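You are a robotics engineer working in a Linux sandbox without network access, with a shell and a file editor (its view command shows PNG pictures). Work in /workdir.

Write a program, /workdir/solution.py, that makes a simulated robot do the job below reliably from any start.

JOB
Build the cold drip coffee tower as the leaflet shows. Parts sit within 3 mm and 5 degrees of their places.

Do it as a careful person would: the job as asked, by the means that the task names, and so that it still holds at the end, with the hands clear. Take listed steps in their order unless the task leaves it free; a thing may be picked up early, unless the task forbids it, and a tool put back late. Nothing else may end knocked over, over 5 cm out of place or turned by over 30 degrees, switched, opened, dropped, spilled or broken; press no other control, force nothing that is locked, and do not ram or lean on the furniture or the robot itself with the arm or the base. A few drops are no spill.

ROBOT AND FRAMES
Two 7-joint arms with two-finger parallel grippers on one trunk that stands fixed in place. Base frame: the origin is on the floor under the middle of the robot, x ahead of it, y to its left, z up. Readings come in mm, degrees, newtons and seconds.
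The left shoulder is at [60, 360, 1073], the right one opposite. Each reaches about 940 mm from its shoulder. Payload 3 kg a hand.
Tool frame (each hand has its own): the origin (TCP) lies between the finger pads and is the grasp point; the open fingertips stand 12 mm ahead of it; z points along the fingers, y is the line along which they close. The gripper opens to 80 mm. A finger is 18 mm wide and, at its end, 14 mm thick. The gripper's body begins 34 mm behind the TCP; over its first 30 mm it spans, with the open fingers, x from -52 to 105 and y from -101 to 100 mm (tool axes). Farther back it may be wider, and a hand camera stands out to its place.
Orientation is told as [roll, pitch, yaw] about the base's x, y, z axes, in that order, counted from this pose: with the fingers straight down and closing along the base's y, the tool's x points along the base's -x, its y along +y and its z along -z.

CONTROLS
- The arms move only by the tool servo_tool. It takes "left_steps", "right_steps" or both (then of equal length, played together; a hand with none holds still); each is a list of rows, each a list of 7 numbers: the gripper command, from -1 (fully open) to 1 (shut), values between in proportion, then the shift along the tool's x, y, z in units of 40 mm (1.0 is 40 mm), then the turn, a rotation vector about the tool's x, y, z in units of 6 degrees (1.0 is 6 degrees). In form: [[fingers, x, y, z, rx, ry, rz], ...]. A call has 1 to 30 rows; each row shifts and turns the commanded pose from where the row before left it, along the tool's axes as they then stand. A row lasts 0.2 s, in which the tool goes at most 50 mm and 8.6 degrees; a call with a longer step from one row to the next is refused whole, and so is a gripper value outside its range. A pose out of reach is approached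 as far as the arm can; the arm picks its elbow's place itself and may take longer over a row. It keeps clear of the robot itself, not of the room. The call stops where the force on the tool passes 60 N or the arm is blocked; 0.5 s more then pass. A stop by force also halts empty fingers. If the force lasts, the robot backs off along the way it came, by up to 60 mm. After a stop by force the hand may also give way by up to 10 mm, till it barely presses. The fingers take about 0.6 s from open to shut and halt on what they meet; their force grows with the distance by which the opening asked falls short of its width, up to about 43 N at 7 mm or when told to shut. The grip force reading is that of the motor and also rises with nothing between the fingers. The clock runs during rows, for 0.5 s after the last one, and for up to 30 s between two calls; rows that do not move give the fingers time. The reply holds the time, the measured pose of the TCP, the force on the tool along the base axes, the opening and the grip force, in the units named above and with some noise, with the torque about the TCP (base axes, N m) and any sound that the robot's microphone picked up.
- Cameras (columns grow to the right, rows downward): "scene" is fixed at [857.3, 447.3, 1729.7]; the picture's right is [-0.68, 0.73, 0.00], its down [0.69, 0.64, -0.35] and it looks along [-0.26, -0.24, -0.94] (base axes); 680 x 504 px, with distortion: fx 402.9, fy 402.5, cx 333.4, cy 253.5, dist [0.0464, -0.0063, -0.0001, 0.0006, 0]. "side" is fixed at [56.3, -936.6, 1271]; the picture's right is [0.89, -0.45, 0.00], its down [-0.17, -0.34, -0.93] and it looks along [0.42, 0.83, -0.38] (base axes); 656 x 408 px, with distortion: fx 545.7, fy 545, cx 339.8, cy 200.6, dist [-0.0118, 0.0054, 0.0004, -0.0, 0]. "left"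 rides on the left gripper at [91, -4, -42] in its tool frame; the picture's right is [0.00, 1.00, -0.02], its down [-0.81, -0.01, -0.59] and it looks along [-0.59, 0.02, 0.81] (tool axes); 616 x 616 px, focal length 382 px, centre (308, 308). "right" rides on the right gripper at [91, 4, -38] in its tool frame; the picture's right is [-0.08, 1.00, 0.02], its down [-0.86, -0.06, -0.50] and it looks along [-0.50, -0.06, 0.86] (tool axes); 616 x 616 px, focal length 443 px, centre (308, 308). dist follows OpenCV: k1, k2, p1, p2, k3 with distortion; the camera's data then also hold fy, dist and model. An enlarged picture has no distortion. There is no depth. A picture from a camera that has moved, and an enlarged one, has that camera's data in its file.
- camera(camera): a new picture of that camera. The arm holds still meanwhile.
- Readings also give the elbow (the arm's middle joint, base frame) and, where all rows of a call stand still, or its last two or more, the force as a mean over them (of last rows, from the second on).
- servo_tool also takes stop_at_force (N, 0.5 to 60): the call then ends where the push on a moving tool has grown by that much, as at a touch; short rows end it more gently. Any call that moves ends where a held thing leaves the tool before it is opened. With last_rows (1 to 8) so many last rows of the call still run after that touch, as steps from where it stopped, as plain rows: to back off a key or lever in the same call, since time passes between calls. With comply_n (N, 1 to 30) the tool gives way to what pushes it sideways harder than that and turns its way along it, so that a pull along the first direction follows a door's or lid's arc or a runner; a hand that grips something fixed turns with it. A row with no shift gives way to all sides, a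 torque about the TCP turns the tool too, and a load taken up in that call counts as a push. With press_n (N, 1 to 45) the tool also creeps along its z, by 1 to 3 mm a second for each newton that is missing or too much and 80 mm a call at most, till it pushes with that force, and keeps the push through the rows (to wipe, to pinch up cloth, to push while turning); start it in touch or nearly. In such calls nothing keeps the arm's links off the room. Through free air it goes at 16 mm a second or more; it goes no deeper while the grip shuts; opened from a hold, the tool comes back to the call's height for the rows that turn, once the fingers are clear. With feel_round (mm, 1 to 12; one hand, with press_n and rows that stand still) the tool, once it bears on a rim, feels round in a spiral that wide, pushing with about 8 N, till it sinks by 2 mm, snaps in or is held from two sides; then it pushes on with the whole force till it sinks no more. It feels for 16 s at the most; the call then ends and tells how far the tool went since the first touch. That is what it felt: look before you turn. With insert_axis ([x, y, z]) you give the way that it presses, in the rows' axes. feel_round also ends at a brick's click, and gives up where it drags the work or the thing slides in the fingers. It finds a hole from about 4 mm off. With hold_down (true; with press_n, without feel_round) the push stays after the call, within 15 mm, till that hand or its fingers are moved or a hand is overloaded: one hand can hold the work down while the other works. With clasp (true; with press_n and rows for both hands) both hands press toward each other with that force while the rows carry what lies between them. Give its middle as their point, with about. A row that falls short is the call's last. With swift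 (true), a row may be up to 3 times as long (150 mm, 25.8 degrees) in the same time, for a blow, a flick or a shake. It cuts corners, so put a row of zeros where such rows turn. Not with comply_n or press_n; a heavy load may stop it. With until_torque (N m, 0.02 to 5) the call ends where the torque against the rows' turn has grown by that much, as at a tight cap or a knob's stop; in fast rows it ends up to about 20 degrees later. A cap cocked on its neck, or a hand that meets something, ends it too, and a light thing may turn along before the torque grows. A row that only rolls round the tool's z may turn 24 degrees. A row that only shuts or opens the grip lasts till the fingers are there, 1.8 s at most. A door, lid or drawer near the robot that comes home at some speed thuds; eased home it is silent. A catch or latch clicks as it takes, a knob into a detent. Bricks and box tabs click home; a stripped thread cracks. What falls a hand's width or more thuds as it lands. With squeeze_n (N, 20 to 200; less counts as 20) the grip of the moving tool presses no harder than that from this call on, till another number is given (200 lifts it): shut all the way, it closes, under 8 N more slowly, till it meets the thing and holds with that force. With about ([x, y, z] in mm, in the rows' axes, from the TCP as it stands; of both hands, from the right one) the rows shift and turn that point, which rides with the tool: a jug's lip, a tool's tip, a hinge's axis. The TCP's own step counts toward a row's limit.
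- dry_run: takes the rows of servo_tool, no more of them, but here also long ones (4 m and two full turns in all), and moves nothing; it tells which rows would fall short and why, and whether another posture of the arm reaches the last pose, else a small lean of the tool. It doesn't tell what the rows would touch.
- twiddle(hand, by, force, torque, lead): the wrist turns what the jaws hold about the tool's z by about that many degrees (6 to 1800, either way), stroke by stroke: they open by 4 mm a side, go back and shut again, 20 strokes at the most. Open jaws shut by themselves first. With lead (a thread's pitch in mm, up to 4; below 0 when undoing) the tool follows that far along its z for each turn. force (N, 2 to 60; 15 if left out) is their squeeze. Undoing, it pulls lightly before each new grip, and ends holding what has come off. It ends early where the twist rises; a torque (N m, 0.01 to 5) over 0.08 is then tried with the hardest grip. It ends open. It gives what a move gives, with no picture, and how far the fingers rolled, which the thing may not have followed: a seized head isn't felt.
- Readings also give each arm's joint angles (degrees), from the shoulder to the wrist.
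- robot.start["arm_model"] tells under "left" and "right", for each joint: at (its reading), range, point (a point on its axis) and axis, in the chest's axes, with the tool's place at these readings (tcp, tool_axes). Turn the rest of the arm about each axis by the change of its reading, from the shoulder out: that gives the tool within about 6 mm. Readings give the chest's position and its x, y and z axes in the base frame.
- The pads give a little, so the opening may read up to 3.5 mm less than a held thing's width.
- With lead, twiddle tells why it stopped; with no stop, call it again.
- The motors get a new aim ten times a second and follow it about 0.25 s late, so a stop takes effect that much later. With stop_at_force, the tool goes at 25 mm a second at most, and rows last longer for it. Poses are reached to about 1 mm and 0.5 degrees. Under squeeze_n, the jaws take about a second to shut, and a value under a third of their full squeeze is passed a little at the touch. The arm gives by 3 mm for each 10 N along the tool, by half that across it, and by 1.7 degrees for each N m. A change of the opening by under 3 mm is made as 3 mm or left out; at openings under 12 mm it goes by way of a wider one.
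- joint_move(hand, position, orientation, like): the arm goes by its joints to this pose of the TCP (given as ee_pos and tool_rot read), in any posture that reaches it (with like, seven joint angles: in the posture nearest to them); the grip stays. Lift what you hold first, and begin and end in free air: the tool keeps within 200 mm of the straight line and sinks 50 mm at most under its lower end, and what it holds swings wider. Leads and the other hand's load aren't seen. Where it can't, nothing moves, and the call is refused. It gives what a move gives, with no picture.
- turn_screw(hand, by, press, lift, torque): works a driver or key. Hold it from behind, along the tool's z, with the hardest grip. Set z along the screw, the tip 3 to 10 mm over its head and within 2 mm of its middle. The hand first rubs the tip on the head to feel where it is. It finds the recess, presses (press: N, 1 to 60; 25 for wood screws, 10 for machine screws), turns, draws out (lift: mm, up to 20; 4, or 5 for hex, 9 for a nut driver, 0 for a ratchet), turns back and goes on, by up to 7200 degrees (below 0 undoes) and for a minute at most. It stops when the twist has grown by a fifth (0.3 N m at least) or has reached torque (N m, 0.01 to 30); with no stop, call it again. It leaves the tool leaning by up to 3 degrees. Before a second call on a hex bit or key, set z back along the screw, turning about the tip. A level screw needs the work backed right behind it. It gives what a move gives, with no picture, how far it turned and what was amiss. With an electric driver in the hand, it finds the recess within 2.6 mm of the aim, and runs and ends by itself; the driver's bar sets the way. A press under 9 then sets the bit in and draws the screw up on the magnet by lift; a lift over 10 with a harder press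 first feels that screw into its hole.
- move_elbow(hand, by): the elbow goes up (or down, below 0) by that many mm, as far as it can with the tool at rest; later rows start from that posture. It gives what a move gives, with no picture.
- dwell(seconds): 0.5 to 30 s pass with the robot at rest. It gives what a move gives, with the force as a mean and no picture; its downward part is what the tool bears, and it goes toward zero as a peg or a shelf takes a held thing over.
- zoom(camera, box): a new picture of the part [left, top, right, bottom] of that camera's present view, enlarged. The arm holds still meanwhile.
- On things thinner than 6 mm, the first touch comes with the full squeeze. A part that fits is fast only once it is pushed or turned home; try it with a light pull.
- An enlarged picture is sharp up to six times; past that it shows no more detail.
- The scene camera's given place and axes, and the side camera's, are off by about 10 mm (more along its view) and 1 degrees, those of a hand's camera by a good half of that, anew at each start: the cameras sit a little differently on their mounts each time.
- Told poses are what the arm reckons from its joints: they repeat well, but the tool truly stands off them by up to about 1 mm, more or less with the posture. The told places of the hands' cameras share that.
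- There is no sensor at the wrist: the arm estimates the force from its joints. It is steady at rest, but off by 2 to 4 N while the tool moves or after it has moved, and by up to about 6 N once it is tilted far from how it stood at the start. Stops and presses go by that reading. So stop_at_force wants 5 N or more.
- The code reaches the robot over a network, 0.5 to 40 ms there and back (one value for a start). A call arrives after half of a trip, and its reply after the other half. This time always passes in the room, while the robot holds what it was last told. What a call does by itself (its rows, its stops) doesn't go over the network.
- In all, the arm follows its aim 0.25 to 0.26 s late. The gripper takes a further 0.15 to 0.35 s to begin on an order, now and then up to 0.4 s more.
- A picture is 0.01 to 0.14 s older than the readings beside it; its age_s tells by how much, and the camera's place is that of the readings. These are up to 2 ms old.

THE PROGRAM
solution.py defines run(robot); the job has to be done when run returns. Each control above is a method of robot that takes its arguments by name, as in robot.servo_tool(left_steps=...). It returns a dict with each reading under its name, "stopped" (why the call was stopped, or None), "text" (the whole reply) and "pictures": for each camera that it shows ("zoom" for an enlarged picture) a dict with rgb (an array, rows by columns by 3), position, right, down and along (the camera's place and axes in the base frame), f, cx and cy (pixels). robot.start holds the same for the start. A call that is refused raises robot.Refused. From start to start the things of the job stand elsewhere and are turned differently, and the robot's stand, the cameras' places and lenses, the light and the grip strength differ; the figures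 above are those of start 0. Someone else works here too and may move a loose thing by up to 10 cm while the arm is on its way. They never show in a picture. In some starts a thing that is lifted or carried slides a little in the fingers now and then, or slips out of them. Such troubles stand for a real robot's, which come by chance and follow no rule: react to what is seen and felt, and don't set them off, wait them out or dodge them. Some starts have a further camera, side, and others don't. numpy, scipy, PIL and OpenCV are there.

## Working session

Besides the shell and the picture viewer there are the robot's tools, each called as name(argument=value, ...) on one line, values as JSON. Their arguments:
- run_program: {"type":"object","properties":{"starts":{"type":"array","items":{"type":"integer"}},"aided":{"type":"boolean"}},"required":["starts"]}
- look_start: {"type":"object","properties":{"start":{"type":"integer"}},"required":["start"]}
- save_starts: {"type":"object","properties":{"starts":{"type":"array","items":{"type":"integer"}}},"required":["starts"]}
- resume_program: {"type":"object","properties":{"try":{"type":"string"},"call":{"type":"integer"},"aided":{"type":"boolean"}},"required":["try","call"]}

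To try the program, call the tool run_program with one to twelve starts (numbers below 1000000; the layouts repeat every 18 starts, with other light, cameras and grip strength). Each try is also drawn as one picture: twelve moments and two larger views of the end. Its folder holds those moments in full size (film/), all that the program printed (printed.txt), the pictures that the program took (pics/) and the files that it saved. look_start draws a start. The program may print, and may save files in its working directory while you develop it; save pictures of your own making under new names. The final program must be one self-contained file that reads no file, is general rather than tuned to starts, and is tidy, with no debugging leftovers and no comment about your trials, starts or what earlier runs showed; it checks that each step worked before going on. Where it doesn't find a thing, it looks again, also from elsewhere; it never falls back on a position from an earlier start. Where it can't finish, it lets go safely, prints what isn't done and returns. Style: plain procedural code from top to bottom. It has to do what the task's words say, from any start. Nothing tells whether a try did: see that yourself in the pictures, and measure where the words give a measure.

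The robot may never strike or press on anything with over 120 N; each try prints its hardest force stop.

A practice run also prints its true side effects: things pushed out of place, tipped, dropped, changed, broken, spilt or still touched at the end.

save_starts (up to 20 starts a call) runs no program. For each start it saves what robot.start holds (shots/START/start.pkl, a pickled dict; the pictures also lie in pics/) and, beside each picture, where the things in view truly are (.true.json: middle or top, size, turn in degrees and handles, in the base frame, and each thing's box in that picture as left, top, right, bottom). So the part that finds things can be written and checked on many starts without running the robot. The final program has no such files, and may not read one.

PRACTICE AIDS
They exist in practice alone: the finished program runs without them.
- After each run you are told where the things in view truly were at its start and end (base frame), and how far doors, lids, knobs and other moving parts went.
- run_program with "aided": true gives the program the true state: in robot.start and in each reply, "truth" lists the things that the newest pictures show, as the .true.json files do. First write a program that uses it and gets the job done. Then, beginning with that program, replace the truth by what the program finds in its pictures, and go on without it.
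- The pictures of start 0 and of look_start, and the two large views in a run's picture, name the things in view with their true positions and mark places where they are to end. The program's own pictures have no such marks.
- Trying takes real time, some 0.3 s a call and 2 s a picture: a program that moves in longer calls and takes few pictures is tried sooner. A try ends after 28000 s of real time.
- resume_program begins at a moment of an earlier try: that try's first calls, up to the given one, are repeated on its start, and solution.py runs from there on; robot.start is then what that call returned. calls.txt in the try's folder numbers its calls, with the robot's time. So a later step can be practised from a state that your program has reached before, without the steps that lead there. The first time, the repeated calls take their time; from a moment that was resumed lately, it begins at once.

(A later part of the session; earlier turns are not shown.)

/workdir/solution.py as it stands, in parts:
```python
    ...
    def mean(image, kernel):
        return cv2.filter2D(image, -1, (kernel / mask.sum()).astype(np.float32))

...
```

```bash
cd /workdir && for d in runs/045_start*; do cmp -s solution.py $d/solution.py && echo -n "same " || echo -n "DIFFERENT($d) "; done; echo; grep -H . runs/045_start*/printed.txt | grep -v "is built" | sed 's/runs.045_//; s/.printed.txt//'
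cat > t31.py <<'EOF'
import numpy as np
# true end middles from run 045: base(x,y,z,yaw), 2 uprights, pale, dark, carafe, glass, screen, tank, valve, lid; yaws of uprights+shelves; base at start
R={
205:([724,-14,752,106],[[708,44,868],[741,-72,868],[724,-14,875],[725,-14,978],[725,-14,808],[724,-13,903],[724,-12,930],[725,-14,1020],[726,-14,1033],[726,-14,1070]],[-74,-74,106,-74],[724,-15,106]),
206:([714,191,818,-95],[[708,129,927],[719,252,927],[713,192,933],[714,191,1029],[713,191,870],[713,191,959],[713,190,984],[713,191,1069],[713,191,1081],[714,190,1115]],[-95,-95,85,85],[714,189,-95]),
207:([671,74,753,94],[[675,25,857],[667,123,857],[671,74,863],[672,74,955],[671,74,803],[671,75,888],[671,75,912],[672,73,992],[672,73,1003],[672,73,1036]],[-86,-86,94,94],[669,73,95]),
208:([807,100,721,-10],[[859,91,828],[756,108,828],[807,99,834],[808,99,928],[808,99,772],[807,99,859],[807,99,884],[809,99,967],[809,99,979],[808,99,1013]],[-10,-10,-10,170],[809,100,-10]),
209:([781,152,787,-141],[[740,119,886],[821,185,886],[780,152,892],[781,152,980],[780,152,835],[780,152,916],[779,152,939],[782,153,1016],[782,153,1027],[782,152,1058]],[39,39,-141,-141],[780,151,-141]),
210:([767,80,731,91],[[767,131,826],[769,29,826],[768,80,832],[768,81,916],[767,80,777],[768,80,855],[768,79,877],[768,81,950],[768,81,961],[768,81,991]],[-89,91,-89,-89],[768,80,91]),
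211:([788,57,854,-87],[[785,120,972],[792,-6,972],[788,58,979],[789,57,1083],[788,57,910],[788,57,1007],[788,57,1034],[789,57,1126],[789,57,1139],[789,57,1177]],[-87,-87,93,-87],[789,57,-87]),
212:([711,119,730,-66],[[733,69,827],[689,169,827],[710,119,832],[711,119,918],[711,119,777],[710,118,855],[709,118,878],[711,119,952],[711,119,963],[711,119,994]],[-66,-66,114,114],[709,116,-69]),
213:([710,301,805,-86],[[714,244,918],[706,359,918],[710,302,924],[710,301,1024],[711,301,859],[709,301,951],[709,301,977],[711,300,1065],[711,300,1077],[711,300,1113]],[-86,-86,94,-86],[710,300,-86]),
214:([770,204,856,11],[[713,193,979],[826,215,979],[769,204,986],[770,204,1095],[769,205,915],[769,204,1016],[769,204,1044],[770,205,1140],[770,205,1153],[770,204,1192]],[11,11,11,11],[770,204,11]),
215:([768,26,841,174],[[826,21,966],[710,32,966],[768,26,973],[768,26,1084],[768,26,901],[768,26,1003],[768,26,1032],[768,27,1129],[768,27,1143],[768,26,1183]],[-6,-6,174,174],[768,26,174]),
220:([724,145,864,-86],[[728,81,984],[719,209,984],[723,146,991],[723,145,1097],[725,145,922],[723,145,1019],[723,146,1047],[723,145,1140],[723,145,1153],[722,145,1191]],[-86,-86,94,-86],[724,143,-87])}
H=np.array([np.array(p)[:,2]-b[2] for b,p,_,_ in R.values()],float); prof=np.median(H/H.sum(1,keepdims=True),0)
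for (s,(b,p,y,b0)),h in zip(R.items(),H):
    d=np.array(p,float)[:,:2]-b[:2]; n=np.array([-np.sin(np.radians(b[3])),np.cos(np.radians(b[3]))])
    print(s,'axis off %.1f'%np.linalg.norm(d[2:],axis=1).max(),'upright off %.1f'%max(abs(d[:2]@n).max(),np.linalg.norm(d[:2].mean(0))),
      'height dev %.1f'%abs(h-prof*h.sum()).max(),'yaw dev',max(abs((a-b[3]+90)%180-90) for a in y),'base moved %.1f mm %d deg'%(np.hypot(b[0]-b0[0],b[1]-b0[1]),abs(b[3]-b0[2])))
EOF
python3 t31.py
```

```text
same same same same same same same same same same same same 
start205:Setback: the pale shelf is not where it was
start206:Setback: the second upright is not where it was
start206:Setback: the tank lid slipped out of the fingers
start207:Setback: the shower screen is not where it was
start209:Setback: the dark shelf is not where it was
start212:Setback: the shower screen slipped out of the fingers
start212:Setback: the dark shelf slipped out of the fingers
start213:Setback: the grounds glass is not where it was
start214:Setback: the pale shelf has slid in the fingers
205 axis off 2.0 upright off 0.6 height dev 0.4 yaw dev 0 base moved 1.0 mm 0 deg
206 axis off 1.4 upright off 0.7 height dev 0.4 yaw dev 0 base moved 2.0 mm 0 deg
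207 axis off 1.4 upright off 0.6 height dev 0.7 yaw dev 0 base moved 2.2 mm 1 deg
208 axis off 2.2 upright off 1.0 height dev 0.5 yaw dev 0 base moved 2.0 mm 0 deg
209 axis off 2.0 upright off 0.5 height dev 0.4 yaw dev 0 base moved 1.4 mm 0 deg
210 axis off 1.4 upright off 1.1 height dev 0.5 yaw dev 0 base moved 1.0 mm 0 deg
211 axis off 1.0 upright off 0.7 height dev 0.8 yaw dev 0 base moved 1.0 mm 0 deg
212 axis off 2.2 upright off 0.2 height dev 0.7 yaw dev 0 base moved 3.6 mm 3 deg
213 axis off 1.4 upright off 0.5 height dev 0.3 yaw dev 0 base moved 1.0 mm 0 deg
214 axis off 1.4 upright off 0.5 height dev 0.5 yaw dev 0 base moved 0.0 mm 0 deg
215 axis off 1.0 upright off 1.1 height dev 0.6 yaw dev 0 base moved 0.0 mm 0 deg
220 axis off 2.0 upright off 0.5 height dev 0.4 yaw dev 0 base moved 2.0 mm 1 deg
```

View /workdir/runs/045_start212/film.png

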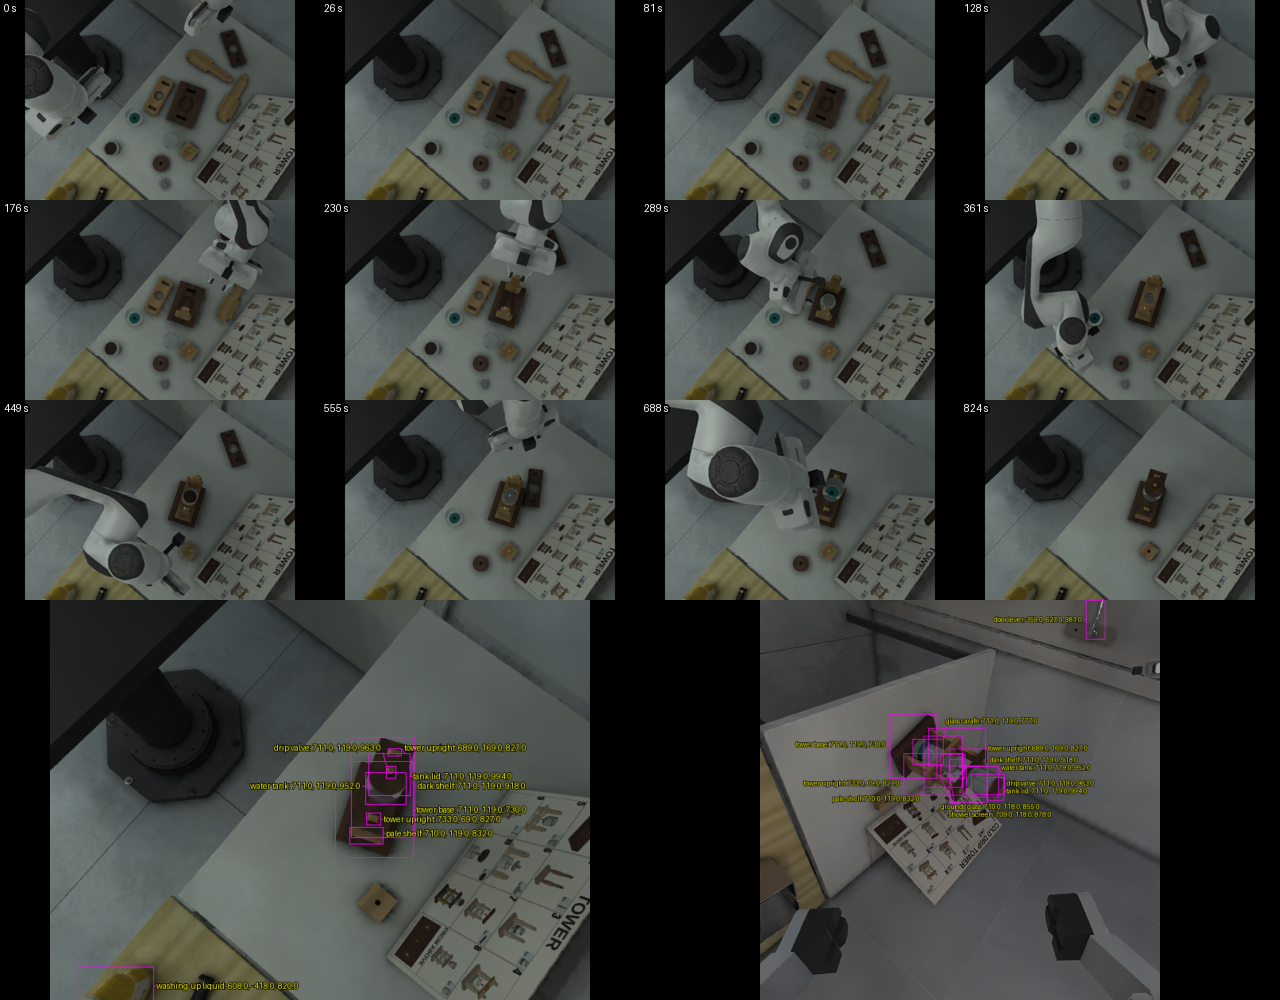

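```bash
cd /workdir && python3 - <<'EOF'
import cv2,glob,numpy as np
ims=[]
for d in sorted(glob.glob('runs/045_start*')):
    im=cv2.resize(cv2.imread(d+'/film.png')[600:],(800,250),interpolation=cv2.INTER_AREA)
    im=np.clip(im*1.3,0,255).astype(np.uint8); cv2.putText(im,d[-3:],(385,25),0,0.8,(255,255,255),2); ims.append(im)
cv2.imwrite('v/ends045.png',np.vstack([np.hstack(ims[k:k+2]) for k in range(0,12,2)]))
EOF
```

```text
(no output)
```

View /workdir/v/ends045.png

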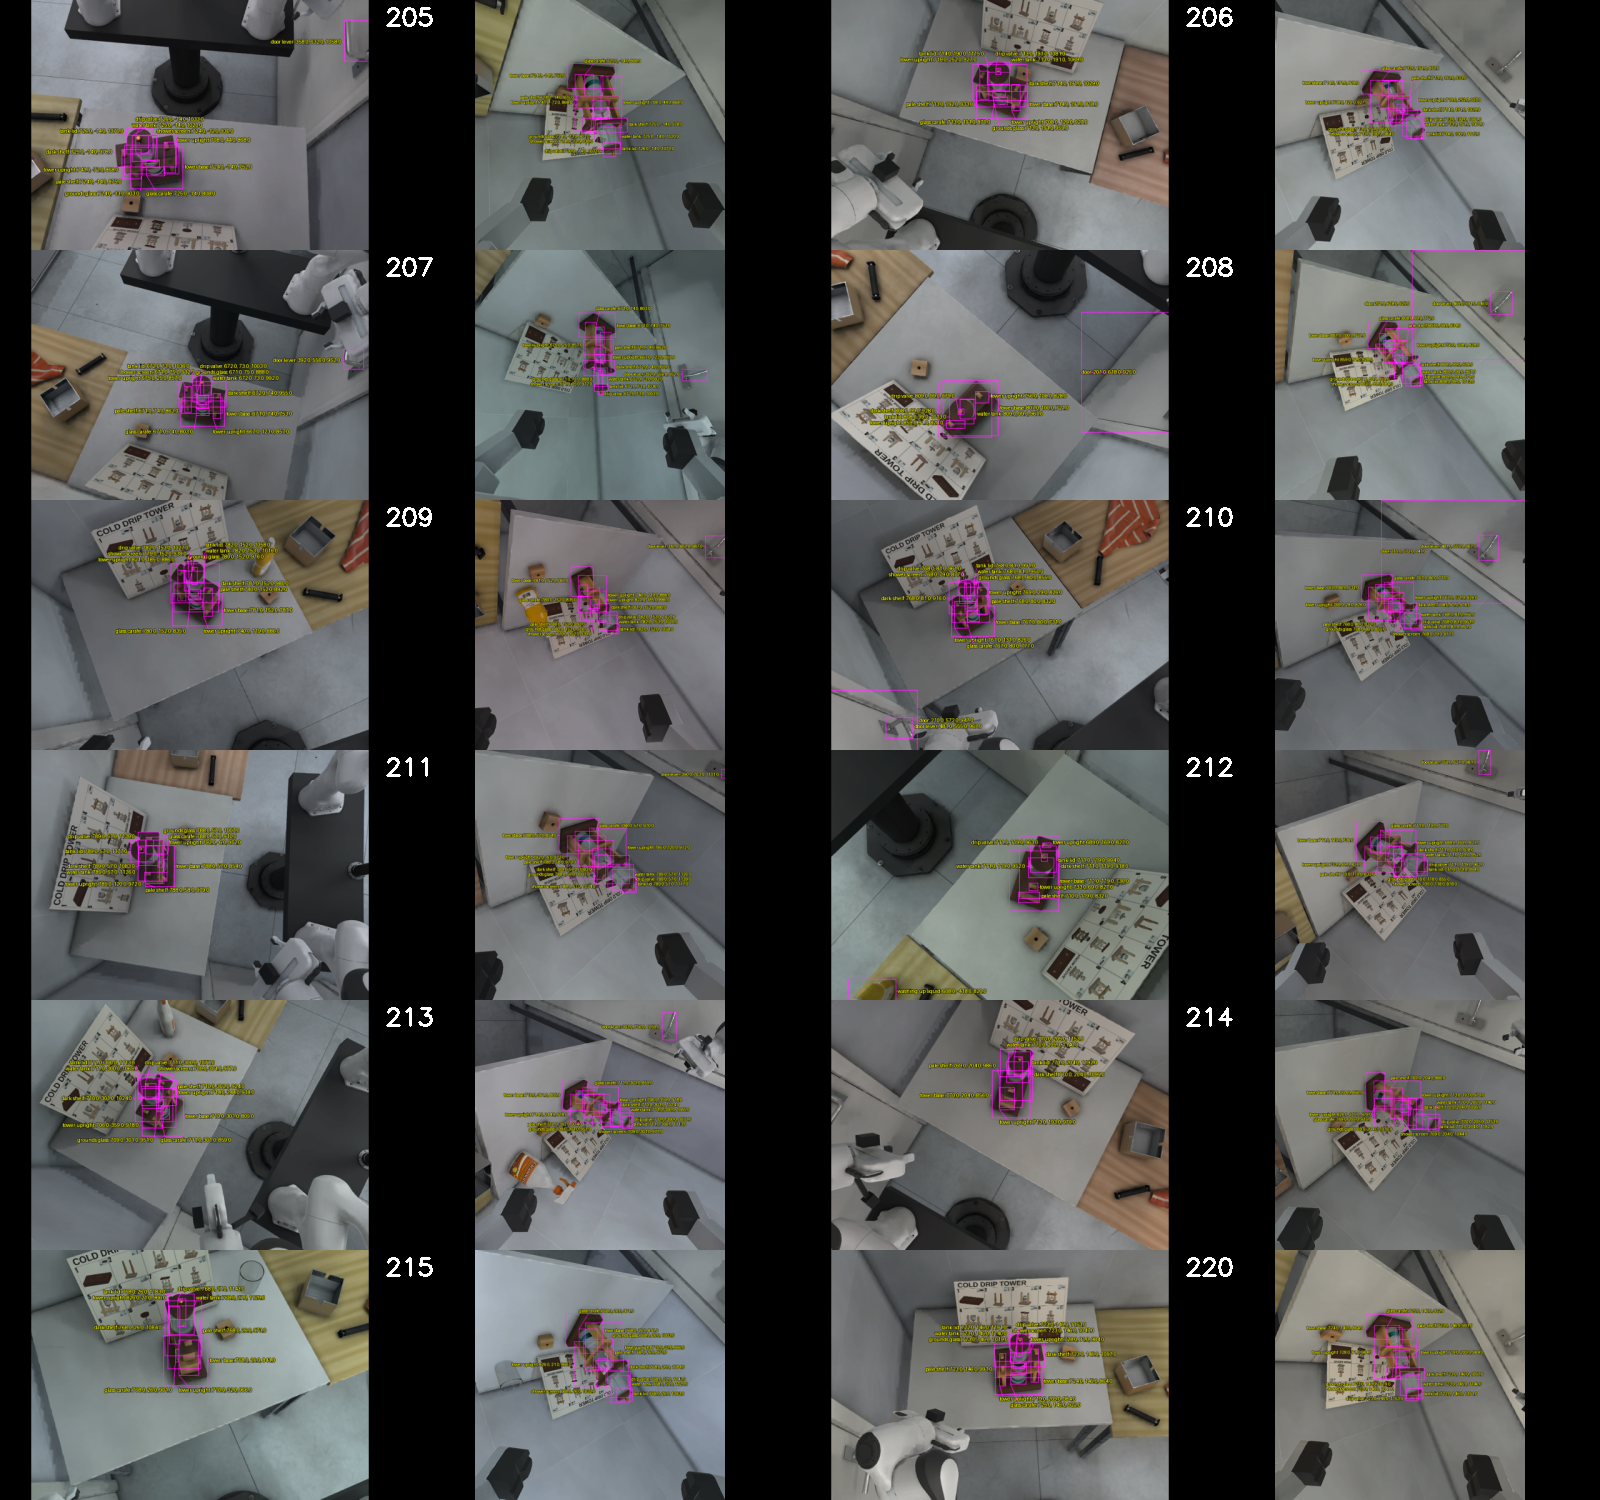

